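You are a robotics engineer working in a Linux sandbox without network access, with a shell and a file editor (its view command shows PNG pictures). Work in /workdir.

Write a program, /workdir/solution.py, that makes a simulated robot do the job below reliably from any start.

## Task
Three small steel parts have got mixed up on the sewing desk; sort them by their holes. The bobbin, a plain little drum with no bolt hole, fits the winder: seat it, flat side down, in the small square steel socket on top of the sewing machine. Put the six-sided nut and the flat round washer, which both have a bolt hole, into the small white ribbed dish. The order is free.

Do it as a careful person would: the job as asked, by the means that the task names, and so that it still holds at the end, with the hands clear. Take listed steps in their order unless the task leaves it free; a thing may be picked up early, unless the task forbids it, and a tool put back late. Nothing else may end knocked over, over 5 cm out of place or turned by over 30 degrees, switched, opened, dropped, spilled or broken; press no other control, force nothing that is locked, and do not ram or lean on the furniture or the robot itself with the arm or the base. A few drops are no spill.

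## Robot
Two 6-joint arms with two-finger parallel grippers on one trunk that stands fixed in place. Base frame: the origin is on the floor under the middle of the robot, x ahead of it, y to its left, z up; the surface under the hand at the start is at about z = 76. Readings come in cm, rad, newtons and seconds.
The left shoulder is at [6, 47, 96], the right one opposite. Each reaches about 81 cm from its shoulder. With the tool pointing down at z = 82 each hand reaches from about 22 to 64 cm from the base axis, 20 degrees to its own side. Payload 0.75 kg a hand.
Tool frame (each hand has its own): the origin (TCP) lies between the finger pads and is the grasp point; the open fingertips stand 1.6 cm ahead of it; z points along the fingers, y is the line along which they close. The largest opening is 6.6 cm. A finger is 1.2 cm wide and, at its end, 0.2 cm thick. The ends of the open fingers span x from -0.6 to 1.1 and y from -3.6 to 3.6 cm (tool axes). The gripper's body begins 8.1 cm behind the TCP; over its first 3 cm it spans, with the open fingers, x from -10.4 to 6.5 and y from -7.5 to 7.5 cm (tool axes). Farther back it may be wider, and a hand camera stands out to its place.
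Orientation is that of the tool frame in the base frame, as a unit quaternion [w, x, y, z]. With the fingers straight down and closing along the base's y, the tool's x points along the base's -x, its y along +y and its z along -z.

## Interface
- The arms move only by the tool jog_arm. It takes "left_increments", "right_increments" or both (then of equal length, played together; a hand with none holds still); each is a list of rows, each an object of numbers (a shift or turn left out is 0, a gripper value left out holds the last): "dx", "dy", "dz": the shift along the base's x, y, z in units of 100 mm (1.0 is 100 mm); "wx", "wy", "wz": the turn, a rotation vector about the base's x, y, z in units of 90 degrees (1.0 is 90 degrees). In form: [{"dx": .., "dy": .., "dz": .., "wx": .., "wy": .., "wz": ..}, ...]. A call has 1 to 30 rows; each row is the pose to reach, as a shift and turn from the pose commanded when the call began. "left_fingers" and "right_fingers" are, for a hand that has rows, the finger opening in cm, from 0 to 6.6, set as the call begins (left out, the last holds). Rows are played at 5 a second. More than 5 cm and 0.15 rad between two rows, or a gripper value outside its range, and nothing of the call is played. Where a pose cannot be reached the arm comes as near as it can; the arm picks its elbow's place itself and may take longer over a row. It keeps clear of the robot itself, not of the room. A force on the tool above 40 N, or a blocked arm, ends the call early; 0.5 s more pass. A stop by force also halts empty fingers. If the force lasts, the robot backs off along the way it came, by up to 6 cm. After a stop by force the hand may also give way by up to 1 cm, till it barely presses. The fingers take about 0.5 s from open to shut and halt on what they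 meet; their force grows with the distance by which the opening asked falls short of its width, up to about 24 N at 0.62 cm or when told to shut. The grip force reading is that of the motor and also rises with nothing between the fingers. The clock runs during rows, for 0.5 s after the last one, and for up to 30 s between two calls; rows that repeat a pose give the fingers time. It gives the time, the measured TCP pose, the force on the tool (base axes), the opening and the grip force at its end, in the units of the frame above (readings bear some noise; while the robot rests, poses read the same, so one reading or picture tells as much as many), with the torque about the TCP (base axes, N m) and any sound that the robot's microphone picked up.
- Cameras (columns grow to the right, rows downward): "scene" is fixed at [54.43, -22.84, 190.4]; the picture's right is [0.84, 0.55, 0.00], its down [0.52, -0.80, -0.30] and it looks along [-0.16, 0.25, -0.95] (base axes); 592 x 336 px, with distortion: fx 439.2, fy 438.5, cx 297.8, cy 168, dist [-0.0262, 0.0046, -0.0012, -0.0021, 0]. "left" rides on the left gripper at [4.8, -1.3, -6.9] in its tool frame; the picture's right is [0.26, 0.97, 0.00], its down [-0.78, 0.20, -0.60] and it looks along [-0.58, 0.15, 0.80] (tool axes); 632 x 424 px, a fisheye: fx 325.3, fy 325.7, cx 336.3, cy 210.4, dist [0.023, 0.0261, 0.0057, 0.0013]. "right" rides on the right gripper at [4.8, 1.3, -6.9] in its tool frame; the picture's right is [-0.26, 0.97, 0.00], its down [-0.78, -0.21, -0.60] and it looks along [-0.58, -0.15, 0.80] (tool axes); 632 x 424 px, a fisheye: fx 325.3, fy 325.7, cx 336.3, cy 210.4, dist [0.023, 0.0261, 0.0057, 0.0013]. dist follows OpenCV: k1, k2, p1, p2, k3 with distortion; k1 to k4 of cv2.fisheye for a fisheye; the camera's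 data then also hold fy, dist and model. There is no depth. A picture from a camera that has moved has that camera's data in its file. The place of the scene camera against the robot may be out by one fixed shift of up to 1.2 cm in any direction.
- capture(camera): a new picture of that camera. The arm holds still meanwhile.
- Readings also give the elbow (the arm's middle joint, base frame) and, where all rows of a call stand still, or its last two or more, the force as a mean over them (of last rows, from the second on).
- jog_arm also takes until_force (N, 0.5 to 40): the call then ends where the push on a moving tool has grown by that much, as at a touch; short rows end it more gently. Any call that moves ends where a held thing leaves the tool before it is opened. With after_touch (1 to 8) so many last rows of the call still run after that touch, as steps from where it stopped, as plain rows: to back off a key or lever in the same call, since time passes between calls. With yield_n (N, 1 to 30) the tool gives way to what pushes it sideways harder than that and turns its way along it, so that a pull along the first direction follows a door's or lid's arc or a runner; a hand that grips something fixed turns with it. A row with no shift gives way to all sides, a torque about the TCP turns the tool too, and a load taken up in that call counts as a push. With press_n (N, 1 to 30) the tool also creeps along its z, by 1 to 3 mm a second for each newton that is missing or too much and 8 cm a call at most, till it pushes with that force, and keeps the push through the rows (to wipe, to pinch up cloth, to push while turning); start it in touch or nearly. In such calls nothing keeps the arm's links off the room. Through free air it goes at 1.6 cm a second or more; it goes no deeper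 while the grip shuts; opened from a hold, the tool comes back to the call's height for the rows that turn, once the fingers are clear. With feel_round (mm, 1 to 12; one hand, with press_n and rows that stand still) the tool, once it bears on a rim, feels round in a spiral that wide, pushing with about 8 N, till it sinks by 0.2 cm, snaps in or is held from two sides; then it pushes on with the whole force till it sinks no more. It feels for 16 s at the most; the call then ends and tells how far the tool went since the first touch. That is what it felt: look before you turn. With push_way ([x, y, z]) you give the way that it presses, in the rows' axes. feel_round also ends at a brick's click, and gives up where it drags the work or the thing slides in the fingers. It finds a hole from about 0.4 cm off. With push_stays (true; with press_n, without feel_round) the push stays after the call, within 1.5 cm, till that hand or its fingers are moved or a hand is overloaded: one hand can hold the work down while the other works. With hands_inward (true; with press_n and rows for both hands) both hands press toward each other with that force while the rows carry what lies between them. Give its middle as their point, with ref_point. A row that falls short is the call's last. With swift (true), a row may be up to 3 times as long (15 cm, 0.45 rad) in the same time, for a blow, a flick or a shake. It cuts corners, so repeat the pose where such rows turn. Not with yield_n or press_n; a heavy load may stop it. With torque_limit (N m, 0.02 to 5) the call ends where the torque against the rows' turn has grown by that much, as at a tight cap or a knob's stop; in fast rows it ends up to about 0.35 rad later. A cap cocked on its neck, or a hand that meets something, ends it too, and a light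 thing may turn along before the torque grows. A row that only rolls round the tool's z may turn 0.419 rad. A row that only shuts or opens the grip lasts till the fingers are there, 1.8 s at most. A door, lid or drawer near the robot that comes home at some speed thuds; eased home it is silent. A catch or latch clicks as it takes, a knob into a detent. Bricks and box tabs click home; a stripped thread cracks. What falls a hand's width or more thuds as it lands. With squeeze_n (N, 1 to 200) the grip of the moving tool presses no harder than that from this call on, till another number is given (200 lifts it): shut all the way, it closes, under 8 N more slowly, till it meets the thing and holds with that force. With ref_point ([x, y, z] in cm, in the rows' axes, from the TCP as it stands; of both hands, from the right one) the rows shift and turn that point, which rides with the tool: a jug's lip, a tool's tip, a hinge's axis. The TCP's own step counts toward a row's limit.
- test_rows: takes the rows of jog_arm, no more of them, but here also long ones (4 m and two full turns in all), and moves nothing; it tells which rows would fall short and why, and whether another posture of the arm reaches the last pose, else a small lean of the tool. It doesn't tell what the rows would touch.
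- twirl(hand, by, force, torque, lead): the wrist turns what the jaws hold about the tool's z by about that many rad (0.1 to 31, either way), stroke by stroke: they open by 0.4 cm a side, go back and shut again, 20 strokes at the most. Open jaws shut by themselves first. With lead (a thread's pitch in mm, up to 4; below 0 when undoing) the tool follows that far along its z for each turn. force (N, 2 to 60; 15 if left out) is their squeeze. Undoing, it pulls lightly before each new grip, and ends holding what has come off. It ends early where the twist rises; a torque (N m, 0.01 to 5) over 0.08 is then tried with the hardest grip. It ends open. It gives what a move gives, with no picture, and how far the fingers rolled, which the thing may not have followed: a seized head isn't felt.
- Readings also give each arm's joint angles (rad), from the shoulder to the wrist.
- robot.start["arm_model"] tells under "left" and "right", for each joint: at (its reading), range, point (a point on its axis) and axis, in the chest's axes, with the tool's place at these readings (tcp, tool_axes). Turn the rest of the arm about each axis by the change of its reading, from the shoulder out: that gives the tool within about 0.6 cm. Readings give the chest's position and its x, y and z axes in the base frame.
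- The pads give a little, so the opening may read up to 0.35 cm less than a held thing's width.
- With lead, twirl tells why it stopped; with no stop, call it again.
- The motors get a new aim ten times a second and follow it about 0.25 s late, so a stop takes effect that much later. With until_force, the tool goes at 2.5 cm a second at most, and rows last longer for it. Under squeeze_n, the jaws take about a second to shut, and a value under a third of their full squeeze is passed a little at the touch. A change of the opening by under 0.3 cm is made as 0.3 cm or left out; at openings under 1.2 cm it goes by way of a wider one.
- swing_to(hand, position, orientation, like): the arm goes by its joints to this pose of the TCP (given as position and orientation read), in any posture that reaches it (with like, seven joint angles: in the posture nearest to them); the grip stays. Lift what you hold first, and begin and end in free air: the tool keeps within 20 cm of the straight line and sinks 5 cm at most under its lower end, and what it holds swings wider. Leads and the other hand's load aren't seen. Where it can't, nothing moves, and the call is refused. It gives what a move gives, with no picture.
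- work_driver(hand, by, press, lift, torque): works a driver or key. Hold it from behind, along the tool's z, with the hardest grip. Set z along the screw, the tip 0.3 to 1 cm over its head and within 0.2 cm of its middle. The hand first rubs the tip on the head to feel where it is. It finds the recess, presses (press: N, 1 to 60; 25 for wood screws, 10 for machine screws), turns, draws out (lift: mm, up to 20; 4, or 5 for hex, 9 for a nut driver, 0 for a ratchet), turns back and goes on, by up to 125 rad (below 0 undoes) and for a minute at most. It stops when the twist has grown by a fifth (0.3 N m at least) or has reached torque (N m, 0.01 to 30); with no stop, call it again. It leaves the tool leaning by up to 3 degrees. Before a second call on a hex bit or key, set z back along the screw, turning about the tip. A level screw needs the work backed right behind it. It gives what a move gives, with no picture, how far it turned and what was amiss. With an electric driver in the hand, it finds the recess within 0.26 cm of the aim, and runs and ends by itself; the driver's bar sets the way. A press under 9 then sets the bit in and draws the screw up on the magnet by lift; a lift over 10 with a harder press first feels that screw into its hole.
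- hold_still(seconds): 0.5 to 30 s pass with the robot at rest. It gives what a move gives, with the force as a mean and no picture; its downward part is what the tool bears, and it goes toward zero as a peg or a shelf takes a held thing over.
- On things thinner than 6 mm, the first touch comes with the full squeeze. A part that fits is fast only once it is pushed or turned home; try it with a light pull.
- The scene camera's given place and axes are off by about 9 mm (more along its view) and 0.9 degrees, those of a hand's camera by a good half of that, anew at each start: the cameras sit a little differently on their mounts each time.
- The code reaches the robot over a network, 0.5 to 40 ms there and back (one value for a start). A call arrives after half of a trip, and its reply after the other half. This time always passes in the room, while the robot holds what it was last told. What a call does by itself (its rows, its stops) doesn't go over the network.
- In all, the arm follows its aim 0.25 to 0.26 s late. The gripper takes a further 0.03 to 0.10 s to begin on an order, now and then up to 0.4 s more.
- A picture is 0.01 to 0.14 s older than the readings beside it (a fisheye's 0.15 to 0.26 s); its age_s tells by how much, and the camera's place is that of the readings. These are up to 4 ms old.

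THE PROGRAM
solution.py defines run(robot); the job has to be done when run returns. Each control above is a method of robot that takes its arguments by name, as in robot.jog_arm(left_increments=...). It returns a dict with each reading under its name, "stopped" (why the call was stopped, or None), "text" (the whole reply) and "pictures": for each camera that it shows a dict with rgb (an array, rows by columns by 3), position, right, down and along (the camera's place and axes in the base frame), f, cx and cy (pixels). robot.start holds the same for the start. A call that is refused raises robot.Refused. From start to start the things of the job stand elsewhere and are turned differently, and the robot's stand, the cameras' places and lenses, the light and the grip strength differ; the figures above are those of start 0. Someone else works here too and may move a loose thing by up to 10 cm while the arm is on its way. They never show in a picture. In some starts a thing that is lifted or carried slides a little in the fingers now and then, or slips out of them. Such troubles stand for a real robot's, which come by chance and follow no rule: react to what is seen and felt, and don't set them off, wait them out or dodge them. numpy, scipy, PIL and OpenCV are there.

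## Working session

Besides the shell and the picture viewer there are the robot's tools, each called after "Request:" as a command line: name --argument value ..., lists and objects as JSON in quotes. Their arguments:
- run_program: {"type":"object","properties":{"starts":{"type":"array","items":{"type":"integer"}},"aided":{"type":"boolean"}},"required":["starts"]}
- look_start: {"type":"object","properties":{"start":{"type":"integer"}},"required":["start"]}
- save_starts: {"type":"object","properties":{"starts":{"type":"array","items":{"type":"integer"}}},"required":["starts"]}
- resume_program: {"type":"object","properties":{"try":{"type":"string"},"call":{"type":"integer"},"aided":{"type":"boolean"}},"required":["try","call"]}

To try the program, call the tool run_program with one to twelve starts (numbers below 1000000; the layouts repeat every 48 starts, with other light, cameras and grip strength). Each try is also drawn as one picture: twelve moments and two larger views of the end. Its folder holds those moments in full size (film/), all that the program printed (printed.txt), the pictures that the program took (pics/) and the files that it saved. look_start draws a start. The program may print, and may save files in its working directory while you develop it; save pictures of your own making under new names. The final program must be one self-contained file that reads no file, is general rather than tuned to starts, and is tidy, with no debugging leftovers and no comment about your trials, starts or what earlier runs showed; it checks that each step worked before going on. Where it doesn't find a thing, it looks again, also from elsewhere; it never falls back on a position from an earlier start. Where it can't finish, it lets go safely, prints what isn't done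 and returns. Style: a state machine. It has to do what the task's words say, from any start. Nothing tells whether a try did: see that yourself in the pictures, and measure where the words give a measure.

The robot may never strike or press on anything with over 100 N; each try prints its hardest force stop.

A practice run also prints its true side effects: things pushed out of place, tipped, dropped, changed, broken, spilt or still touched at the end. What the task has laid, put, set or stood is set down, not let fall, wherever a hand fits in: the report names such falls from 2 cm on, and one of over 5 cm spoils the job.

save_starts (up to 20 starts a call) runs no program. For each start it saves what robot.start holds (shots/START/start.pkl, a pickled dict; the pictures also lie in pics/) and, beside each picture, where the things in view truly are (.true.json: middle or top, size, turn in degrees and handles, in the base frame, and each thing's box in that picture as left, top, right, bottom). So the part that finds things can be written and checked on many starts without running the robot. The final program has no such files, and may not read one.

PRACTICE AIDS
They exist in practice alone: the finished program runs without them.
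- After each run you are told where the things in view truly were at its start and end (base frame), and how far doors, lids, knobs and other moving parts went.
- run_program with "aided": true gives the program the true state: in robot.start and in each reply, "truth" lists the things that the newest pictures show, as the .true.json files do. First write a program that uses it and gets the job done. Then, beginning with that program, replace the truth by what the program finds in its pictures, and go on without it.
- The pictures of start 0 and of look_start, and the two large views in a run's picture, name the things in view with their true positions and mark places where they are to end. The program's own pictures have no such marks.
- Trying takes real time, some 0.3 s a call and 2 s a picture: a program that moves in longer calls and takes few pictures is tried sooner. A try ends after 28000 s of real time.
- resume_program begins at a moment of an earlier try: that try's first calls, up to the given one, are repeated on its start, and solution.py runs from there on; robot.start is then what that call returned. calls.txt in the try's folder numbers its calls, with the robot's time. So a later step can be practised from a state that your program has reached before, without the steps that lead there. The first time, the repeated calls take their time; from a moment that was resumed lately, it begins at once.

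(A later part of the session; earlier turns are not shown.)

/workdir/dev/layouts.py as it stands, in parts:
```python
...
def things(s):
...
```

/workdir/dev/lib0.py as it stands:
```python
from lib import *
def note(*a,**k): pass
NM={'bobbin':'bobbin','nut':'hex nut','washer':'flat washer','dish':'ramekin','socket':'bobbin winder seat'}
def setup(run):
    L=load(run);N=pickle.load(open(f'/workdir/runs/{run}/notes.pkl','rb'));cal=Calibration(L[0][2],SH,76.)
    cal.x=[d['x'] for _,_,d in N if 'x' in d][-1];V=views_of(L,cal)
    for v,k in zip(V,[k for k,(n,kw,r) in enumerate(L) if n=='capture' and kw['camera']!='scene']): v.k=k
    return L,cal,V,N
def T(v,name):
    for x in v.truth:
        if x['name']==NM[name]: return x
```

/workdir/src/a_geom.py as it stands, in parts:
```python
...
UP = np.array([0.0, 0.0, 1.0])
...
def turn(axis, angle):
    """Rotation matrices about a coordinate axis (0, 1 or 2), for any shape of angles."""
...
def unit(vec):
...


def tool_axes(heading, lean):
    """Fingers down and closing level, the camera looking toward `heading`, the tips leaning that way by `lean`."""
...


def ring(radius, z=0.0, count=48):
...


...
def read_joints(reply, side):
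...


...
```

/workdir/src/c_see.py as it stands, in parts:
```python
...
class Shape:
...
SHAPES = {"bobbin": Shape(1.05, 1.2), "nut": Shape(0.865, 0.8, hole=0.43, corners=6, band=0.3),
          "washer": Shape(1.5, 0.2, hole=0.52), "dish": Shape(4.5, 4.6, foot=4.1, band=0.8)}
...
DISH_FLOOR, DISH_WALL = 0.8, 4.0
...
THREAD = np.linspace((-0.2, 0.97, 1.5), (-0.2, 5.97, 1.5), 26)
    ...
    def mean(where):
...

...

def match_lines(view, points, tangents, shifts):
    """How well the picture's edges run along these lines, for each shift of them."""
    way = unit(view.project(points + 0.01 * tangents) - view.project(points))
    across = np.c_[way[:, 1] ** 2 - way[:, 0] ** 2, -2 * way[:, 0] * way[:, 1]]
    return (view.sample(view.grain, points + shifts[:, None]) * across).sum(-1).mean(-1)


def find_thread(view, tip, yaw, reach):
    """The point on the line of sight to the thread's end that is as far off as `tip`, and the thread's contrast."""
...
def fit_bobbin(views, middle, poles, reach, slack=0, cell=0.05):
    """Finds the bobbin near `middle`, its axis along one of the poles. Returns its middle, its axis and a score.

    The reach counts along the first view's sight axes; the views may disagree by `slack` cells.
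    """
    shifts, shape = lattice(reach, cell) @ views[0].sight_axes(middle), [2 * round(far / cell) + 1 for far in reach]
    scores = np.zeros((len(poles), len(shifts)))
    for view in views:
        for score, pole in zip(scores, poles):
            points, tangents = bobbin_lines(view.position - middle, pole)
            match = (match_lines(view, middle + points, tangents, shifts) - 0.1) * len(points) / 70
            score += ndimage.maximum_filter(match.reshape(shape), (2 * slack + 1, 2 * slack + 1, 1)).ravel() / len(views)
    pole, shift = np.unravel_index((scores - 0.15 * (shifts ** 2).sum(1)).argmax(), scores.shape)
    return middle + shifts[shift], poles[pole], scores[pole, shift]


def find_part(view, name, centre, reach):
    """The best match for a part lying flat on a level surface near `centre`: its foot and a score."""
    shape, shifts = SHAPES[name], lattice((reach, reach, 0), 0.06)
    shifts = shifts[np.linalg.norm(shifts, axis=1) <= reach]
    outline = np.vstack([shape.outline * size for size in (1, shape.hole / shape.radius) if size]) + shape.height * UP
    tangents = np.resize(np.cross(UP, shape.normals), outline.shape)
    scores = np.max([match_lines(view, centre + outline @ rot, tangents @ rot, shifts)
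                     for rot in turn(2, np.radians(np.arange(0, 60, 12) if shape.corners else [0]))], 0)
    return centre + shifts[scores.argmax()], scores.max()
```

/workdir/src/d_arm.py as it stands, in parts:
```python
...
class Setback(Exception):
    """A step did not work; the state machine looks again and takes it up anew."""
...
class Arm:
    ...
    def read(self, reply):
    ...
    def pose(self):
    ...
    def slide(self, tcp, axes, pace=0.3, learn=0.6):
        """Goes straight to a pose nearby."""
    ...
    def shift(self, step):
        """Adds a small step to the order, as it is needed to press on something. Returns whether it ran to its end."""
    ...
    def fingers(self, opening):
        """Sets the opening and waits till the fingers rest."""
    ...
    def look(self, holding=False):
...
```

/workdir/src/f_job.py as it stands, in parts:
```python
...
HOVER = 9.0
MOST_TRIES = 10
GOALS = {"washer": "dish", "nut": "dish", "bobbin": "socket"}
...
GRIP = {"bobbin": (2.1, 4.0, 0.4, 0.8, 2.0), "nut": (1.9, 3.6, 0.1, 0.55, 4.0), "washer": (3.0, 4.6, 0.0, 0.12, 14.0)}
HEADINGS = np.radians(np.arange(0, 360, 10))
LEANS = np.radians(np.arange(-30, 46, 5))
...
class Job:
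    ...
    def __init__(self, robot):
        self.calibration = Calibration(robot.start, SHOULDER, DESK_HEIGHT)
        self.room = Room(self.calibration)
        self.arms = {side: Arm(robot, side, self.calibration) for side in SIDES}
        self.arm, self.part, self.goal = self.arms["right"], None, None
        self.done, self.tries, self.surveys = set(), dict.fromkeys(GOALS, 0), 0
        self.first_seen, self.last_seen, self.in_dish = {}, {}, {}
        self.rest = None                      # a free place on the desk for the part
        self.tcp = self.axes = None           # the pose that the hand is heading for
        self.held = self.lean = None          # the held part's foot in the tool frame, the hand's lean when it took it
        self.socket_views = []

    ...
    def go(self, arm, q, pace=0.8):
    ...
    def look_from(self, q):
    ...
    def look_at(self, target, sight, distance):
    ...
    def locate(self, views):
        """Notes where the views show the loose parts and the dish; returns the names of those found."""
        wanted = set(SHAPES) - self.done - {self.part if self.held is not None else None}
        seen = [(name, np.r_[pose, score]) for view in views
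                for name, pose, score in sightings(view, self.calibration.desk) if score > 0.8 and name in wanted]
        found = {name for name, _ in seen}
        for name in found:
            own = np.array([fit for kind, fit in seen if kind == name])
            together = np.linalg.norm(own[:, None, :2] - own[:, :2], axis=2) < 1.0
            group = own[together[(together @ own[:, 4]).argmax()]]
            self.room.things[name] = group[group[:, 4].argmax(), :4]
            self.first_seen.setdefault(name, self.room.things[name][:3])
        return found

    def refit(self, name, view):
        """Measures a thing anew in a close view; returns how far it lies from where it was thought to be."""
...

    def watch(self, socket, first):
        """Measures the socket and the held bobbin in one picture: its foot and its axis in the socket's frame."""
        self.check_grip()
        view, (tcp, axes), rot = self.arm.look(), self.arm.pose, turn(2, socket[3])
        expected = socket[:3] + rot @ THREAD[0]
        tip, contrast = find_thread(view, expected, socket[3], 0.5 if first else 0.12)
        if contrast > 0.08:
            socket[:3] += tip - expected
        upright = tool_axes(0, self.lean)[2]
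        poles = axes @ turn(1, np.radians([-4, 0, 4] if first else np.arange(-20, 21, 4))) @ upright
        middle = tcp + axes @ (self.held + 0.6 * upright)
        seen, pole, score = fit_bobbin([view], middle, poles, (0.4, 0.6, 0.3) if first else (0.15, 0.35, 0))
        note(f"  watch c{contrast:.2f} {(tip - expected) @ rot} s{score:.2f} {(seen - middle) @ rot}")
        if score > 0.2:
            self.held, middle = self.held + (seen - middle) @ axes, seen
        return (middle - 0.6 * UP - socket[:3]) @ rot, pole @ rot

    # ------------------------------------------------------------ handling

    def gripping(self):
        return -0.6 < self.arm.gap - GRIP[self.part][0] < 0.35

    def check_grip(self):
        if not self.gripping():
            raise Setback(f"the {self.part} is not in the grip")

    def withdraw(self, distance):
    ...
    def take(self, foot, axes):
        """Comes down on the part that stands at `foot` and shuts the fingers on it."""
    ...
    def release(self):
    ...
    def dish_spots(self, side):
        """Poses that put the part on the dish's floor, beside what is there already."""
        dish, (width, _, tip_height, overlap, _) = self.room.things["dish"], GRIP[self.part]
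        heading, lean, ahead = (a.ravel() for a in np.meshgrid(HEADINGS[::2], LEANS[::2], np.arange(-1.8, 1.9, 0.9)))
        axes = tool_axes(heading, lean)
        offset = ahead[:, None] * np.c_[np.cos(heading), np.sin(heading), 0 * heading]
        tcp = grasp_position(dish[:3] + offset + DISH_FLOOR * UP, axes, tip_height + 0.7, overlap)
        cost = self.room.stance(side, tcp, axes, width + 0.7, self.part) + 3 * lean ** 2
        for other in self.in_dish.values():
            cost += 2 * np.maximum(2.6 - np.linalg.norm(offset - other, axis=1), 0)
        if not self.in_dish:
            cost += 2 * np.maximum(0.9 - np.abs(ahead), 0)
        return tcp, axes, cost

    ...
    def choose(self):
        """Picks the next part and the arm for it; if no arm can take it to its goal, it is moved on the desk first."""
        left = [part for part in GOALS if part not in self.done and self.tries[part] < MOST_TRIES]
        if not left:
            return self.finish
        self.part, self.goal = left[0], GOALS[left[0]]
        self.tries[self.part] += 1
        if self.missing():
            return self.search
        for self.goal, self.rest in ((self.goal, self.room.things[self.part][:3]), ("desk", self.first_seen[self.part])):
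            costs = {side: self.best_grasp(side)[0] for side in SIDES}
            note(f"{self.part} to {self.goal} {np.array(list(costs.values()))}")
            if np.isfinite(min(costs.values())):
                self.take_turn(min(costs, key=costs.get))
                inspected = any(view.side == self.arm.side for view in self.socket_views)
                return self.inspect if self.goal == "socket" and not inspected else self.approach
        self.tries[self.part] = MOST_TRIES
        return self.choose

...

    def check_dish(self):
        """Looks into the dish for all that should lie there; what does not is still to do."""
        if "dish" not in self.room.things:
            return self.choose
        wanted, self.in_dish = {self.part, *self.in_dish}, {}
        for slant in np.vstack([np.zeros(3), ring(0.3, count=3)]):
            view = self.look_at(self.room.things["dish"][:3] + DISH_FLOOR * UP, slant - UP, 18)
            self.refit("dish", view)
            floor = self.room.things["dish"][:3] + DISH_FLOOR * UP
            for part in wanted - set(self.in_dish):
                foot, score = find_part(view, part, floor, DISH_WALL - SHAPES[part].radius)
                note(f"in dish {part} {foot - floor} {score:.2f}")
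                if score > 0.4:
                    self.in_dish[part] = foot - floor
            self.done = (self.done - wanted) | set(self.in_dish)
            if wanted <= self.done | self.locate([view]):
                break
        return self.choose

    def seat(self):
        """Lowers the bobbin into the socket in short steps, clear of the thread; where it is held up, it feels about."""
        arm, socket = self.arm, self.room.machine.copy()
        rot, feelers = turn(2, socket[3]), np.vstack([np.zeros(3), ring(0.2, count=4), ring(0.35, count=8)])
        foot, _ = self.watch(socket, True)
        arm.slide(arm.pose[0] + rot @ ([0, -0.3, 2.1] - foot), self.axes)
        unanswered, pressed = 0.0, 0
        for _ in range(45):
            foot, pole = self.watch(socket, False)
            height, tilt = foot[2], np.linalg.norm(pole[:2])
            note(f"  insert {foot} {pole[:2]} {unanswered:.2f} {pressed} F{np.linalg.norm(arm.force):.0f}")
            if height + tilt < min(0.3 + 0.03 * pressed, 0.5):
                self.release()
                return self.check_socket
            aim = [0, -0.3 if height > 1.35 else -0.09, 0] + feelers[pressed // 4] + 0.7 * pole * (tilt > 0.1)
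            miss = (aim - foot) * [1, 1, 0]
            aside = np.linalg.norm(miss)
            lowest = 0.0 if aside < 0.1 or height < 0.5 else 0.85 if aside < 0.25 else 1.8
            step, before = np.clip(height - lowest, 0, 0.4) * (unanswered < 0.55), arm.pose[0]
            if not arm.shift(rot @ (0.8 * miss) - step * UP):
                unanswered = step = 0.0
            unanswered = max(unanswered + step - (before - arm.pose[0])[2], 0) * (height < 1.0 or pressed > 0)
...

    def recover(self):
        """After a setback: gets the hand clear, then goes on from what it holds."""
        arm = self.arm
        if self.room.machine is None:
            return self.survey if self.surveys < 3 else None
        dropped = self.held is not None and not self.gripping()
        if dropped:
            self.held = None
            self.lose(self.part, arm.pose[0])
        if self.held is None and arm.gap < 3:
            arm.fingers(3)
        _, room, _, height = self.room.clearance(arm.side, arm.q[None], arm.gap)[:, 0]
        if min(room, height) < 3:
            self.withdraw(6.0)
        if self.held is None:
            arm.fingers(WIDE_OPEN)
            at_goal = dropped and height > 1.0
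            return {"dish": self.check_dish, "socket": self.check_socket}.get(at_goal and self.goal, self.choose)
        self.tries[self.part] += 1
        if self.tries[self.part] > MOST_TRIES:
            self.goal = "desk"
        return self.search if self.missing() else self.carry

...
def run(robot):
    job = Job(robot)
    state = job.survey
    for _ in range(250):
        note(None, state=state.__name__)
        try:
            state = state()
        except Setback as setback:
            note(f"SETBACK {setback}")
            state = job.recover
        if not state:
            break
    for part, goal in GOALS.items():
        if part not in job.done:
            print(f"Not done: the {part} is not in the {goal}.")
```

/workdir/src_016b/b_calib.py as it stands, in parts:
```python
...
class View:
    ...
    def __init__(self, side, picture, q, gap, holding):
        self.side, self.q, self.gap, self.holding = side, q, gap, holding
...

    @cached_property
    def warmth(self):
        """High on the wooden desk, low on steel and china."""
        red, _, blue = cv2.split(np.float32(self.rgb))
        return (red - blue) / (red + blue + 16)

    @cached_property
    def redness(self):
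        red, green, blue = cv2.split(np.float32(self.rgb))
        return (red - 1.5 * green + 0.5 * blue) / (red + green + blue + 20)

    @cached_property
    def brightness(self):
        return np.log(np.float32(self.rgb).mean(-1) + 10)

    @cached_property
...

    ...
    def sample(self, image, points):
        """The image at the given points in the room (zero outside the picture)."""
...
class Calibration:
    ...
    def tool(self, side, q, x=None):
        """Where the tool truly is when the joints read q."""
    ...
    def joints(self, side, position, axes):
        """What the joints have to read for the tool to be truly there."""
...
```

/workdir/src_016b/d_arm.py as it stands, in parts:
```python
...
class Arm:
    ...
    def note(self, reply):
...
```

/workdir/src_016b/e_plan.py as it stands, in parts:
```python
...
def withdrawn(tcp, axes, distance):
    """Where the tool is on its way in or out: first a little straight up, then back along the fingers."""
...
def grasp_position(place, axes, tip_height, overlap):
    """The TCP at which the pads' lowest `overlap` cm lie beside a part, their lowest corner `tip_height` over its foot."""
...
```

```bash
cd /workdir/dev && for f in t28 t32 t33 t34 t30 lib ins drops grips; do echo "--- $f"; cat $f.py; done; sed -n 170,184p ../src/b_calib.py
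```

```text
--- t28
from lib0 import *
from crop import crop
from mont import mont
TIP=np.array([-0.2,0.97,1.5]);tl=[];lab=[]
for pre in sys.argv[1:]:
  for d in sorted(glob.glob(f'/workdir/runs/{pre}_start*'),key=lambda s:int(s.split('start')[1])):
    run=d[14:]
    if '== seat' not in open(d+'/notes.txt').read(): continue
    L,cal,V,N=setup(run);k0,so=[(k,x['socket']) for k,_,x in N if 'socket' in x][-1]
    Rm=turn(2,so[3]);I=[v for v in V if v.k<=k0][-3:]+V[-2:];o=run
    for v in I:
        p,sc=find_part(v,'bobbin',so[:3],0.5)
        poles=np.array([UP]+[unit(UP+t*r) for t in (.14,.28) for r in ring(1,count=8)])
        m,pole,s2=fit_bobbin(v,so[:3]+.6*UP,poles,(0.5,0.5,0.0))
        o+='\n   %d gap %.1f dist %.0f el %.0f part %.2f %s  bob %.2f %s t%.0f'%(v.k,v.gap,np.linalg.norm(v.position-so[:3]),np.degrees(np.arcsin(unit(v.position-so[:3])[2])),sc,(p-so[:3])@Rm,s2,(m-so[:3]-.6*UP)@Rm,np.degrees(np.arccos(pole[2])))
    print(o)
    for v in I[2:]: tl.append(crop(v,so[:3]+.8*UP,70,1.7));lab.append(run[9:]+':%d'%v.k)
mont(tl,'../pics/m0.png',6,labels=lab)
--- t32
from lib0 import *
def vol(v,middle,pole,shifts):
    p,t=bobbin_lines(v.position-middle,pole);return match_lines(v,middle+p,t,shifts),len(p)
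for d in sorted(glob.glob(f'/workdir/runs/017_start*'),key=lambda s:int(s.split('start')[1])):
    run=d[14:];L,cal,V,N=setup(run);so=[x['socket'] for k,_,x in N if 'socket' in x][-1]
    for k,t,_ in N:
        if t and t.startswith('seated'):
            W=[v for v in V if v.k<=k][-3:];foot,_=find_part(W[0],'bobbin',so[:3],1.0);m=foot+.8*UP
            sh=lattice((.4,.4,.5),.05);shape=(17,17,21);sh=sh@W[0].sight_axes(m)
            poles=np.vstack([UP]+[unit(UP+ring(np.tan(np.radians(a)),count=8)) for a in(13,25)]);cls=np.r_[0,[1]*8,[2]*8]
            R=[[vol(v,m,p,sh) for p in poles] for v in W];S=np.array([[a for a,_ in r] for r in R]);n=np.array([[b for _,b in r] for r in R])
            o='%s:%d t%2d '%(run[9:],k,T(W[-1],'bobbin')['tilt'])
            for base in (None,0.1):
              S2=S if base is None else (S-base)*n[...,None]/70
              for slack in (1,3,5):
                F=ndimage.maximum_filter(S2.reshape(3,len(poles),*shape),(1,1,slack,slack,1)).reshape(S.shape).mean(0)
                b=F.max(1);o+=' | %s h%5.2f'%(np.array([b[cls==c].max() for c in range(3)]),(m+sh[F[b.argmax()].argmax()]-so[:3])[2]-.6)
            print(o)
--- t33
from lib0 import *
import lib
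D=[]
for d in sorted(glob.glob(f'/workdir/runs/01[67]_start*')):
    run=d[14:]
    if '== seat' not in open(d+'/notes.txt').read(): continue
    L,cal,V,N=setup(run);k0,so0=[(k,x['socket']) for k,_,x in N if 'socket' in x][-1];Rm=turn(2,so0[3])
    S=np.array([T(v,'socket') for v in V if T(v,'socket')][-1]['top']);H=[(k,x['held']) for k,_,x in N if 'held' in x and k>k0]
    (k1,held),k2=H[0],H[1][0] if len(H)>1 else 9999
    r=L[k1-(L[k1][0]=='capture')][2];side='left' if r.get('left_finger_gap',6)<2.3 else 'right';up=cal.tool(side,read_joints(r,side))[1][2];so=so0.copy();W=[];n=0
    for v in V:
        if k2>v.k>k1 and v.gap<2.3 and T(v,'bobbin') and T(v,'bobbin')['centre'][2]>102.7:
            true=np.array(T(v,'bobbin')['centre'])-S;tcp,ax=cal.tool(v.side,v.q)
            X=so[:3]+Rm@THREAD[0];tip,c=find_thread(v,X,so[3],0.5 if n<2 else 0.12);n+=1
            if c>.08: so[:3]+=tip-X
            W.append((v,tcp,ax,so[:3].copy(),true,T(v,'bobbin')['tilt']))
    D.append((run,Rm,held+.6*up,up,W))
def lines(eye,pole,R):
    frame = Rotation.align_vectors([pole], [UP])[0].as_matrix()
    points, eye = np.vstack([ring(R, z, 32) for z in FLANGES]), eye @ frame
    shares = (FLANGES[:, None] - points[:, 2]) / (eye[2] - points[:, 2])
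    crossings = (points + shares[..., None] * (eye - points))[..., :2]
    points = points[~((shares > 0) & (np.linalg.norm(crossings, axis=2) < R-.01)).any(0)]
    return points @ frame.T, np.cross(UP, points) @ frame.T
def fit(v,m,poles,reach,R,base,wd,wt):
    g=lattice(reach,.05);sh=g@v.sight_axes(m);S=[]
    for p in poles:
        P,t=lines(v.position-m,p,R);S.append((match_lines(v,m+P,t,sh)-base)*len(P)/70-wt*(p[:2]**2).sum())
    S=np.array(S)-(g**2)@[.15,.15,wd];a,b=np.unravel_index(S.argmax(),S.shape);return m+sh[b],poles[a]
for R,base,wd,wt in [(1.02,.1,.15,0),(1.02,.1,.15,.5),(1.02,.05,.15,.5),(1.02,.05,.15,1),(1.02,.0,.15,1),(1.02,.05,1,.5),(1.02,.05,3,.5),(1.02,.05,300,.5),(1.01,.05,1,.5),(1.0,.05,1,.5),(1.03,.05,1,.5)]:
    E=[];TE=[];o=''
    for run,Rm,held,up,W in D:
        e=[]
        for n,(v,tcp,ax,so,true,tilt) in enumerate(W):
            m,p=fit(v,tcp+ax@held,ax@turn(1,np.radians(np.arange(-28,29,4) if n else [-4,0,4]))@up,(.15,.35,0) if n else(.3,.5,.25),R,base,wd,wt);held=(m-tcp)@ax
            if n: e.append((true-m+so)@Rm);TE.append(np.degrees(np.arccos(p[2]))*(np.sign((p@Rm)[1]) if tilt>5 else 1)-tilt)
        E.append(np.mean(e,0))
    E=np.array(E);TE=np.abs(TE);print(R,base,wd,wt,'mean',E.mean(0),'std',E.std(0),'max',np.abs(E).max(0),'tilt>6: %d/%d'%((TE>6).sum(),len(TE)),flush=True)
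--- t34
from lib0 import *
def field(rgb,blur,floor,top):
    level=np.log(np.float32(rgb)+10);a,d=(ndimage.gaussian_filter(level,(blur,blur,0),o) for o in((0,1,0),(1,0,0)))
    xx,yy,xy=(a*a).mean(2),(d*d).mean(2),(a*d).mean(2)
    return np.dstack([xx-yy,2*xy])/((xx+yy+floor**2)**.75*(xx+yy+top**2)**.25)[...,None]
D=[]
for d in sorted(glob.glob('/workdir/runs/01[567]_start*')):
    L,cal,V,N=setup(d[14:])
    for v in V:
        if T(v,'dish') and v.gap>6 and v.k>45:
            c=np.array(T(v,'dish')['centre'])
            if np.linalg.norm(v.position-c)>22 or unit(v.position-c)[2]<.9 or v.sample(v.free,c+ring(3)).min()<.5: continue
            dd,sc=fit_on_desk(v,'dish',np.r_[c[:2],cal.desk])
            if sc>.8: D.append((d[14:],v,dd[:3]+.8*UP,{n:bool(T(v,n)) and np.linalg.norm(np.subtract(T(v,n)['centre'],c))<4 for n in PARTS}))
print(len(D))
def fp(view,name,centre,reach,mode):
    shape, shifts = SHAPES[name], lattice((reach, reach, 0), 0.06);shifts = shifts[np.linalg.norm(shifts, axis=1) <= reach]
    S=np.array([[match_lines(view,centre+shape.height*UP+size*shape.outline@rot,np.cross(UP,shape.normals)@rot,shifts) for rot in turn(2, np.radians(np.arange(0, 60, 12) if shape.corners else [0]))] for size in(1,shape.hole/shape.radius)])
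    return S.mean(0).max(),S.min(0).max()
for blur,floor,top in((.8,.02,.3),(.8,.01,.01),(1.2,.005,.005),(1.2,.01,.01),(.8,.005,.005)):
    R={(n,p):[] for n in('washer','nut') for p in(True,False)}
    for run,v,c,there in D:
        v.__dict__['grain']=field(v.rgb,blur,floor,top)
        for n in('washer','nut'):
            if n=='washer' and there['nut']: continue
            R[n,bool(there[n])].append(fp(v,n,c,3.8-SHAPES[n].radius,0))
    print(blur,floor,top)
    for k,x in R.items():
        x=np.sort(x,0);print('   ',k,len(x),(x[:5] if k[1] else x[::-1][:5]).T.tolist().__repr__() if 0 else ' '.join(str(a) for a in (x[:5] if k[1] else x[::-1][:5]).T))
--- t30
from lib0 import *
for pre in sys.argv[1:]:
  for d in sorted(glob.glob(f'/workdir/runs/{pre}*'),key=lambda s:int(s.split('start')[1])):
    run=d[14:]
    if '== seat' not in open(d+'/notes.txt').read(): continue
    L,cal,V,N=setup(run);k0,so0=[(k,x['socket']) for k,_,x in N if 'socket' in x][-1];Rm=turn(2,so0[3]);print(run)
    S=np.array([T(v,'socket') for v in V if T(v,'socket')][-1]['top']);H=[(k,x['held']) for k,_,x in N if 'held' in x and k>k0]
    for (k1,held),k2 in zip(H,[k for k,_ in H[1:]]+[9999]):
      r=L[k1-(L[k1][0]=='capture')][2];side='left' if r.get('left_finger_gap',6)<2.3 else 'right';up=cal.tool(side,read_joints(r,side))[1][2];first=0;held=held+.6*up;so=so0.copy();o=''
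      for v in V:
        if k2>v.k>k1 and v.gap<2.3 and T(v,'bobbin'):
            true=np.array(T(v,'bobbin')['centre'])-S
            if abs(true[2])>6: continue
            t=time.time();tcp,ax=cal.tool(v.side,v.q);b=tcp+ax@held
            X=so[:3]+Rm@THREAD[0];tip,c=find_thread(v,X,so[3],0.5 if first<2 else 0.12)
            if c>.08: so[:3]+=tip-X
            poles=ax@turn(1,np.radians(np.arange(-28,29,4)))@up
            m,pole,sc=fit_bobbin([v],b,poles,(0.3,0.5,0.25) if not first else(.15,.35,0));first+=1;held=(m-tcp)@ax
            e=(true-(m-so[:3]))@Rm;o+=' | %5.2f %5.2f %5.2f %3.0f/%2d s%.2f'%(*e,np.degrees(np.arccos(pole[2]))*np.sign((pole@Rm)[1]),T(v,'bobbin')['tilt'],sc)+('\n' if first%5==0 else '')
            if first==1: o+=' (%.1fs)'%(time.time()-t)
      print(o)
--- lib
import sys,glob,time,os,pickle
sys.path.insert(0,'/workdir/dev')
from load import load,truth
exec(''.join(open(f).read() for f in sorted(glob.glob('/workdir/src/*.py'))))
np.set_printoptions(precision=2,suppress=True,linewidth=200)
SH={'left':np.array([6,47.,96]),'right':np.array([6,-47.,96])}
def views_of(L,cal):
    V=[];gap={'left':6.6,'right':6.6}
    for n,k,r in L[1:]:
        if isinstance(r,dict):
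            for s in SIDES: gap[s]=r.get(s+'_finger_gap',gap[s])
        if n=='capture' and k['camera']!='scene':
            v=cal.view(k['camera'],r['pictures'][k['camera']],gap[k['camera']]);v.truth=r.get('truth',[]);V.append(v)
    return V
RUNS=['009_start%d'%s for s in (1,2,3,5,8,11,14,19,23,29,34,45)]
def setup(run):
    L=load(run);cal=Calibration(L[0][2],SH,76.);cal.x=np.load(f'/workdir/runs/{run}/x.npy');V=views_of(L,cal)
    return L,cal,V
def tr(v,name):
    for x in v.truth:
        if x['name']==name: return np.array(x.get('centre') or x.get('top'))
def grid(c,half,res):
    g=np.arange(-half,half+1e-6,res);xx,yy=np.meshgrid(g,g);return np.stack([xx+c[0],yy+c[1],0*xx+c[2]],-1)
--- ins
from lib0 import *
from crop import crop
from mont import mont
import re
# per watch: estimate against truth
show=len(sys.argv)>2
for d in sorted(glob.glob(f'/workdir/runs/{sys.argv[1]}*'),key=lambda s:int(s.split('start')[1])):
    run=d[14:];L,cal,V,N=setup(run);so=[x['socket'] for k,_,x in N if 'socket' in x]
    if not so: continue
    so=so[-1];Rm=turn(2,so[3]);S=np.array([T(v,'socket') for v in V if T(v,'socket')][-1]['top']);print(run);tl=[];lab=[]
    for v in V:
        txt=[t for k,t,_ in N if k==v.k and t and ('insert' in t or 'watch' in t or 'seated' in t)]
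        if txt and T(v,'bobbin'):
            b=T(v,'bobbin');print('  %d true %s t%d'%(v.k,(np.array(b['centre'])-S-.6*UP)@Rm,b['tilt']),' '.join(txt))
            if show and int(sys.argv[2])<=v.k<=int(sys.argv[3]): tl.append(crop(v,so[:3]+(np.array(b['centre'])-S),90,1.6));lab.append(str(v.k))
    if show: mont(tl,'../pics/m0.png',5,labels=lab)
--- drops
from lib0 import *
for pre in sys.argv[1:]:
  for d in sorted(glob.glob(f'/workdir/runs/{pre}*'),key=lambda s:int(s.split('start')[1])):
    L=pickle.load(open(d+'/rec.pkl','rb'))
    for k,(n,kw,r) in enumerate(L):
        if isinstance(r,dict) and 'left the tool' in r.get('text','') and n=='jog_arm':
            side='left' if 'left_increments' in kw else 'right';P=lambda r:np.array(r[side+'_position'])
            j=k-1
            while L[j][0]=='capture': j-=1
            g=L[j][2][side+'_finger_gap'];name='flat washer' if g>2.3 else 'hex nut' if g<1.86 else 'bobbin'
            x=[[(x['centre'],x['tilt']) for x in rr.get('truth',[]) if x['name']==name] for _,_,rr in L[k:k+14] if isinstance(rr,dict)];x=[a[0] for a in x if a]
            print(d[14:],k,name,'from',P(L[j][2]),'stop',P(r),r['stopped'][:18],'of',len(kw[side+'_increments']),'->',x[:1],x[-1:],[l for l in r['text'].split('\n') if 'sound' in l or 'thud' in l])
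--- grips
from lib0 import *
for pre in sys.argv[1:]:
  for d in sorted(glob.glob(f'/workdir/runs/{pre}_start*'),key=lambda s:int(s.split('start')[1])):
    L=pickle.load(open(d+'/rec.pkl','rb'));N=pickle.load(open(d+'/notes.pkl','rb'));o=d[14:].replace('_start',':').ljust(8)
    for i,(k,t,_) in enumerate(N):
        if t and t.startswith('gap'):
            r=L[k][2];side='left' if r['left_finger_gap']<3.2 else 'right';g=r[side+'_finger_gap'];t0=t2=r['time'];g2=g;end='';lean=N[i-1][1].split()[-1] if N[i-1][1] else '?'
            for n,kw,r2 in L[k+1:]:
                if isinstance(r2,dict) and 'time' in r2 and n!='capture':
                    if 'left the tool' in r2['text']: end='DROP';t2=r2['time'];break
                    if kw.get(side+'_fingers'): end='';break
                    g2=r2[side+'_finger_gap'];t2=r2['time']
            o+=' | %.2f>%.2f F%.0f l%s %.0fs %s'%(g,g2,r[side+'_gripper_force'],lean,t2-t0,end)
    print(o)

    def solve(self, widths):
        """Robust Gauss-Newton steps, one for each width (pixels) of the loss. Returns how many matches agree."""
        matches = np.vstack(self.matches)
        for width in widths:
            misfit = self.misfits(self.x, matches)
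            slopes = np.stack([self.misfits(self.x + step, matches) - misfit
                               for step in np.diag(self.SPREAD) * 1e-4], 1) * 1e4
            passing, off_desk = (misfit.reshape(2, -1) / width) ** 2
            weights = np.r_[1 + passing, 1 + passing + off_desk] ** -2 / (3 * width) ** 2
            normal = slopes.T @ (slopes * weights[:, None]) + np.eye(len(self.x))
            self.x = self.x - self.SPREAD * np.linalg.solve(normal, slopes.T @ (weights * misfit) + self.x / self.SPREAD)
        for view in self.views:
            self.place(view)
        return int((passing < 1).sum())
```

```bash
cd /workdir/dev && cat > t35.py <<'E'
from lib0 import *
def field(rgb,blur,floor,top):
    level=np.log(np.float32(rgb)+10);a,d=(ndimage.gaussian_filter(level,(blur,blur,0),o) for o in((0,1,0),(1,0,0)))
    xx,yy,xy=(a*a).mean(2),(d*d).mean(2),(a*d).mean(2)
    return np.dstack([xx-yy,2*xy])/((xx+yy+floor**2)**.75*(xx+yy+top**2)**.25)[...,None]
D=[];C=[];P=[]
for d in sorted(glob.glob(f'/workdir/runs/01[67]_start*')):
    run=d[14:]
    if '== seat' not in open(d+'/notes.txt').read(): continue
    L,cal,V,N=setup(run);k0,so0=[(k,x['socket']) for k,_,x in N if 'socket' in x][-1];Rm=turn(2,so0[3])
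    S=np.array([T(v,'socket') for v in V if T(v,'socket')][-1]['top']);H=[(k,x['held']) for k,_,x in N if 'held' in x and k>k0]
    (k1,held),k2=H[0],H[1][0] if len(H)>1 else 9999
    r=L[k1-(L[k1][0]=='capture')][2];side='left' if r.get('left_finger_gap',6)<2.3 else 'right';up=cal.tool(side,read_joints(r,side))[1][2];so=so0.copy();W=[];n=0
    for v in V:
        if k2>v.k>k1 and v.gap<2.3 and T(v,'bobbin') and T(v,'bobbin')['centre'][2]>102.7:
            true=np.array(T(v,'bobbin')['centre'])-S;tcp,ax=cal.tool(v.side,v.q)
            X=so[:3]+Rm@THREAD[0];tip,c=find_thread(v,X,so[3],0.5 if n<2 else 0.12);n+=1
            if c>.08: so[:3]+=tip-X
            if true[2]<3.5: W.append((v,tcp,ax,so[:3].copy(),true,T(v,'bobbin')['tilt']))
    D.append((run,Rm,held+.6*up,up,W));P.append(([v for v in V if v.k<=k0][-1],so0))
    if run[:3]=='017':
      for k,t,_ in N:
        if t and t.startswith('seated'): C.append((run,k,[v for v in V if v.k<=k][-3:],so0))
for par in ((.8,.02,.3),(.8,.01,.01),(.8,.015,.05)):
    for v in [w[0] for x in D for w in x[4]]+[v for c in C for v in c[2]]+[v for v,_ in P]: v.__dict__['grain']=field(v.rgb,*par)
    E=[];TE=[];SC=[]
    for run,Rm,held,up,W in D:
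        e=[]
        for n,(v,tcp,ax,so,true,tilt) in enumerate(W):
            m,p,sc=fit_bobbin([v],tcp+ax@held,ax@turn(1,np.radians(np.arange(-28,29,4)))@up,(.2,.4,0));held=(m-tcp)@ax;SC.append(sc)
            e.append((true-m+so)@Rm);TE.append(np.degrees(np.arccos(p[2]))*(np.sign((p@Rm)[1]) if tilt>5 else 1)-tilt)
        E.append(np.mean(e,0))
    E=np.array(E);TE=np.abs(TE);print(par,'mean',E.mean(0),'std',E.std(0),'max',np.abs(E).max(0),'tilt>6: %d, >13: %d/%d'%((TE>6).sum(),(TE>13).sum(),len(TE)),np.percentile(SC,[0,5,50,100]),flush=True)
    print('  empty',np.sort([find_part(v,'bobbin',so[:3],4.0)[1] for v,so in P])[::-1][:6])
    for run,k,W,so in C:
        foot,s0=find_part(W[0],'bobbin',so[:3],4.0);poles=unit(UP+np.vstack([np.zeros(3),ring(.4,count=8)]))
        m,p,sc=fit_bobbin(W,foot+.8*UP,poles,(.4,.4,.5),2)
        print('  ',run,k,'t',T(W[-1],'bobbin')['tilt'],'pres %.2f'%s0,m-.6*UP-so[:3],p,'%.2f'%sc)
E
time python3 t35.py
```

```text
(0.8, 0.02, 0.3) mean [ 0.03 -0.02 -0.01] std [0.06 0.09 0.08] max [0.12 0.17 0.17] tilt>6: 6, >13: 2/74 [0.18 0.23 0.4  0.57]
  empty [0.34 0.3  0.29 0.29 0.29 0.29]
   017_start10 137 t 0 pres 0.69 [-0.03 -0.04  0.09] [0. 0. 1.] 0.51
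   017_start12 130 t 0 pres 0.69 [-0.1  -0.11  0.11] [0. 0. 1.] 0.52
   017_start13 259 t 0 pres 0.58 [-0.09  0.2   0.11] [0. 0. 1.] 0.49
   017_start23 142 t 22 pres 0.74 [ 0.16 -0.2   0.36] [0.   0.37 0.93] 0.52
   017_start23 202 t 24 pres 0.65 [ 0.16 -0.38  0.27] [0.   0.37 0.93] 0.43
   017_start23 247 t 25 pres 0.69 [-0.08 -0.33  0.3 ] [0.   0.37 0.93] 0.49
   017_start4 135 t 0 pres 0.71 [-0.17 -0.08 -0.12] [0. 0. 1.] 0.45
   017_start6 135 t 0 pres 0.71 [-0.13  0.11  0.1 ] [0. 0. 1.] 0.44
   017_start88 241 t 0 pres 0.70 [-0.18 -0.    0.02] [0. 0. 1.] 0.48
   017_start9 143 t 0 pres 0.74 [-0.01 -0.03  0.06] [0. 0. 1.] 0.54
(0.8, 0.01, 0.01) mean [ 0.02 -0.02 -0.  ] std [0.06 0.09 0.08] max [0.12 0.17 0.17] tilt>6: 4, >13: 2/74 [0.41 0.43 0.66 0.87]
  empty [0.69 0.69 0.68 0.67 0.67 0.66]
   017_start10 137 t 0 pres 0.85 [-0.   -0.05 -0.04] [0. 0. 1.] 0.73
   017_start12 130 t 0 pres 0.88 [-0.1  -0.13  0.01] [0. 0. 1.] 0.77
   017_start13 259 t 0 pres 0.73 [-0.08  0.15  0.08] [0. 0. 1.] 0.69
   017_start23 142 t 22 pres 0.92 [ 0.15 -0.2   0.26] [0.   0.37 0.93] 0.78
   017_start23 202 t 24 pres 0.83 [ 0.21 -0.43  0.22] [0.   0.37 0.93] 0.68
   017_start23 247 t 25 pres 0.89 [-0.07 -0.32  0.31] [0.   0.37 0.93] 0.72
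   017_start4 135 t 0 pres 0.83 [-0.17 -0.08 -0.12] [0. 0. 1.] 0.65
   017_start6 135 t 0 pres 0.83 [-0.14  0.04  0.12] [0. 0. 1.] 0.66
   017_start88 241 t 0 pres 0.85 [-0.21  0.02  0.08] [0. 0. 1.] 0.71
   017_start9 143 t 0 pres 0.94 [-0.01 -0.03  0.06] [0. 0. 1.] 0.79
(0.8, 0.015, 0.05) mean [ 0.02 -0.02 -0.01] std [0.06 0.09 0.08] max [0.12 0.17 0.17] tilt>6: 5, >13: 1/74 [0.37 0.39 0.63 0.82]
  empty [0.58 0.57 0.56 0.55 0.54 0.53]
   017_start10 137 t 0 pres 0.83 [-0.   -0.04  0.  ] [0. 0. 1.] 0.69
   017_start12 130 t 0 pres 0.86 [-0.06 -0.1   0.  ] [0. 0. 1.] 0.73
   017_start13 259 t 0 pres 0.71 [-0.08  0.15  0.08] [0. 0. 1.] 0.67
   017_start23 142 t 22 pres 0.90 [ 0.16 -0.19  0.31] [0.   0.37 0.93] 0.74
   017_start23 202 t 24 pres 0.81 [ 0.16 -0.38  0.27] [0.   0.37 0.93] 0.63
   017_start23 247 t 25 pres 0.86 [-0.07 -0.32  0.31] [0.   0.37 0.93] 0.69
   017_start4 135 t 0 pres 0.83 [-0.17 -0.08 -0.12] [0. 0. 1.] 0.62
   017_start6 135 t 0 pres 0.82 [-0.13  0.11  0.1 ] [0. 0. 1.] 0.63
   017_start88 241 t 0 pres 0.84 [-0.18 -0.    0.02] [0. 0. 1.] 0.67
   017_start9 143 t 0 pres 0.92 [-0.01 -0.03  0.06] [0. 0. 1.] 0.75
real	1m5.302s
user	1m0.702s
sys	0m5.831s
```

```bash
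cd /workdir && cp -r src src_017b && python3 - <<'E'
import re
def sub(f,a,b):
    s=open(f).read(); assert s.count(a)==1,(f,a[:50],s.count(a)); open(f,'w').write(s.replace(a,b))
sub('src/b_calib.py','''    @cached_property
    def grain(self):
        """Per pixel, the way across the edge there as a doubled angle; longer for a stronger edge."""
        level = np.log(np.float32(self.rgb) + 10)
        across, down = (ndimage.gaussian_filter(level, (0.8, 0.8, 0), order) for order in ((0, 1, 0), (1, 0, 0)))
        xx, yy, xy = (across ** 2).mean(2), (down ** 2).mean(2), (across * down).mean(2)
        return np.dstack([xx - yy, 2 * xy]) / ((xx + yy + 0.02 ** 2) ** 0.75 * (xx + yy + 0.3 ** 2) ** 0.25)[..., None]
''','''    @cached_property
    def strong_edges(self):
        return self.edges(0.02, 0.3)

    @cached_property
    def all_edges(self):
        return self.edges(0.01, 0.01)

    def edges(self, faint, full):
        """Per pixel, the way across the edge there as a doubled angle; its length grows from a faint to a full edge."""
        level = np.log(np.float32(self.rgb) + 10)
        across, down = (ndimage.gaussian_filter(level, (0.8, 0.8, 0), order) for order in ((0, 1, 0), (1, 0, 0)))
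        xx, yy, xy = (across ** 2).mean(2), (down ** 2).mean(2), (across * down).mean(2)
        return np.dstack([xx - yy, 2 * xy]) / ((xx + yy + faint ** 2) ** 0.75 * (xx + yy + full ** 2) ** 0.25)[..., None]
''')
sub('src/c_see.py','def match_lines(view, points, tangents, shifts):','def match_lines(view, edges, points, tangents, shifts):')
sub('src/c_see.py','view.sample(view.grain, points','view.sample(edges, points')
sub('src/c_see.py','match_lines(view, middle + points,','match_lines(view, view.strong_edges, middle + points,')
sub('src/c_see.py','def find_part(view, name, centre, reach):','def find_part(view, edges, name, centre, reach):')
sub('src/c_see.py','match_lines(view, centre + outline','match_lines(view, edges, centre + outline')
J='src/f_job.py'
s=open(J).read()
a=s.index('    def watch(');b=s.index('    # ------------------------------------------------------------ handling')
s=s[:a]+'''    def watch(self, socket):
        """Measures the socket and the held bobbin in one picture: its foot and its axis in the socket's frame."""
        self.check_grip()
        view, (tcp, axes), rot = self.arm.look(), self.arm.pose, turn(2, socket[3])
        upright = tool_axes(0, self.lean)[2]
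        middle, expected = tcp + axes @ (self.held + 0.6 * upright), socket[:3] + rot @ THREAD[0]
        tip, contrast = find_thread(view, expected, socket[3], 0.5 if middle[2] - socket[2] > 2.1 else 0.12)
        if contrast > 0.08:
            socket[:3] += tip - expected
        poles = axes @ turn(1, np.radians(np.arange(-28, 29, 4))) @ upright
        seen, pole, score = fit_bobbin([view], middle, poles, (0.2, 0.4, 0))
        note(f"  watch c{contrast:.2f} {(tip - expected) @ rot} s{score:.2f} {(seen - middle) @ rot}")
        if score > 0.17:
            self.held, middle = self.held + (seen - middle) @ axes, seen
        return (middle - 0.6 * UP - socket[:3]) @ rot, pole @ rot

'''+s[b:]
a=s.index('    def check_dish(');b=s.index('    def recover(')
s=s[:a]+'''    def check_dish(self):
        """Looks into the dish, from several sides if need be, for the part that should lie there now."""
        if "dish" not in self.room.things:
            return self.choose
        for slant in np.vstack([np.zeros(3), ring(0.3, count=3)]):
            view = self.look_at(self.room.things["dish"][:3] + DISH_FLOOR * UP, slant - UP, 18)
            self.refit("dish", view)
            floor = self.room.things["dish"][:3] + DISH_FLOOR * UP
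            foot, score = find_part(view, view.all_edges, self.part, floor, DISH_WALL - SHAPES[self.part].radius)
            note(f"in dish {self.part} {foot - floor} {score:.2f}")
            if self.part in self.locate([view]):
                break
            if score > SURE_MATCH[self.part]:
                self.placed[self.part] = foot - floor
                break
        return self.choose

    def seat(self):
        """Lowers the bobbin into the socket in short steps, clear of the thread; where it is held up, it feels about."""
        arm, socket = self.arm, self.room.machine.copy()
        rot, feelers = turn(2, socket[3]), np.vstack([np.zeros(3), ring(0.2, count=4), ring(0.35, count=8)])
        arm.slide(self.tcp + rot @ [0, -0.12, 2.3], self.axes)
        unanswered, pressed = 0.0, 0
        for _ in range(45):
            foot, pole = self.watch(socket)
            height, tilt = foot[2], np.linalg.norm(pole[:2])
            note(f"  insert {foot} {pole[:2]} {unanswered:.2f} {pressed} F{np.linalg.norm(arm.force):.0f}")
            if height + tilt < min(0.3 + 0.03 * pressed, 0.5):
                self.release()
                return self.check_socket
            aim = [0, -0.12, 0] + feelers[pressed // 4] + 0.7 * pole * (tilt > 0.24)
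            miss = (aim - foot) * [1, 1, 0]
            aside = np.linalg.norm(miss)
            lowest = 0.0 if aside < 0.1 or height < 0.5 else 0.85 if aside < 0.25 else 1.8
            step, before = np.clip(height - lowest, 0, 0.4) * (unanswered < 0.55), arm.pose[0]
            if not arm.shift(rot @ (0.8 * miss) - step * UP):
                unanswered = step = 0.0
            unanswered = max(unanswered + step - (before - arm.pose[0])[2], 0) * (height < 1.0 or pressed > 0)
            pressed += unanswered >= 0.55
        raise Setback("the bobbin does not go into the socket")

    def check_socket(self):
        """Looks whether the bobbin stands on the socket's floor; one that sits on the rim or beside it is taken again."""
        socket = self.room.machine[:3]
        views = [self.look_from(view.q) for view in self.socket_views[::-1]]
        foot, score = find_part(views[0], views[0].strong_edges, "bobbin", socket, 4.0)
        note(f"on machine {foot - socket} {score:.2f}")
        if score < SURE_MATCH["bobbin"]:
            return self.choose
        poles = unit(UP + np.vstack([np.zeros(3), ring(0.4, count=8)]))
        middle, pole, score = fit_bobbin(views, foot + 0.8 * UP, poles, (0.4, 0.4, 0.5), slack=2)
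        foot = middle - 0.6 * UP
        note(f"seated {foot - socket} {pole} {score:.2f}")
        if pole[2] > 0.99 and foot[2] - socket[2] < 0.3 and np.linalg.norm((foot - socket)[:2]) < 0.5:
            self.placed["bobbin"] = foot - socket
            return self.choose
        self.tries["bobbin"] += 1
        if self.tries["bobbin"] > MOST_TRIES:
            return self.choose
        self.arm.fingers(3.2)
        tcp = grasp_position(foot, self.axes, *GRIP["bobbin"][2:4])
        self.go(self.arm, self.arm.joints(withdrawn(tcp, self.axes, HOVER), self.axes))
        self.arm.slide(withdrawn(tcp, self.axes, 2.0), self.axes)
        self.take(foot, self.axes)
        self.withdraw(4.0)
        return self.carry

'''+s[b:]
open(J,'w').write(s)
sub(J,'HEADINGS = ','SURE_MATCH = {"bobbin": 0.45, "nut": 0.62, "washer": 0.38}\nHEADINGS = ')
sub(J,'''        self.done, self.tries, self.surveys = set(), dict.fromkeys(GOALS, 0), 0
        self.first_seen, self.last_seen, self.in_dish = {}, {}, {}
''','''        self.tries, self.surveys = dict.fromkeys(GOALS, 0), 0
        self.first_seen, self.last_seen = {}, {}
        self.placed = {}                      # the parts that are at their goals, and how far from the middle
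''')
sub(J,'''        wanted = set(SHAPES) - self.done - {self.part if self.held is not None else None}
''','''        wanted = set(SHAPES) - {"bobbin"}.intersection(self.placed) - {self.part if self.held is not None else None}
''')
sub(J,'''            self.first_seen.setdefault(name, self.room.things[name][:3])
''','''            self.first_seen.setdefault(name, self.room.things[name][:3])
            self.placed.pop(name, None)
''')
sub(J,'''        for other in self.in_dish.values():
            cost += 2 * np.maximum(2.6 - np.linalg.norm(offset - other, axis=1), 0)
        if not self.in_dish:
''','''        others = [place for part, place in self.placed.items() if GOALS[part] == "dish"]
        for other in others:
            cost += 2 * np.maximum(2.6 - np.linalg.norm(offset - other, axis=1), 0)
        if not others:
''')
sub(J,'part not in self.done and','part not in self.placed and')
sub(J,'part not in job.done','part not in job.placed')
E
grep -n "done\|in_dish" src/*.py
```

```text
src/f_job.py:470:            print(f"Not done: the {part} is not in the {goal}.")
```

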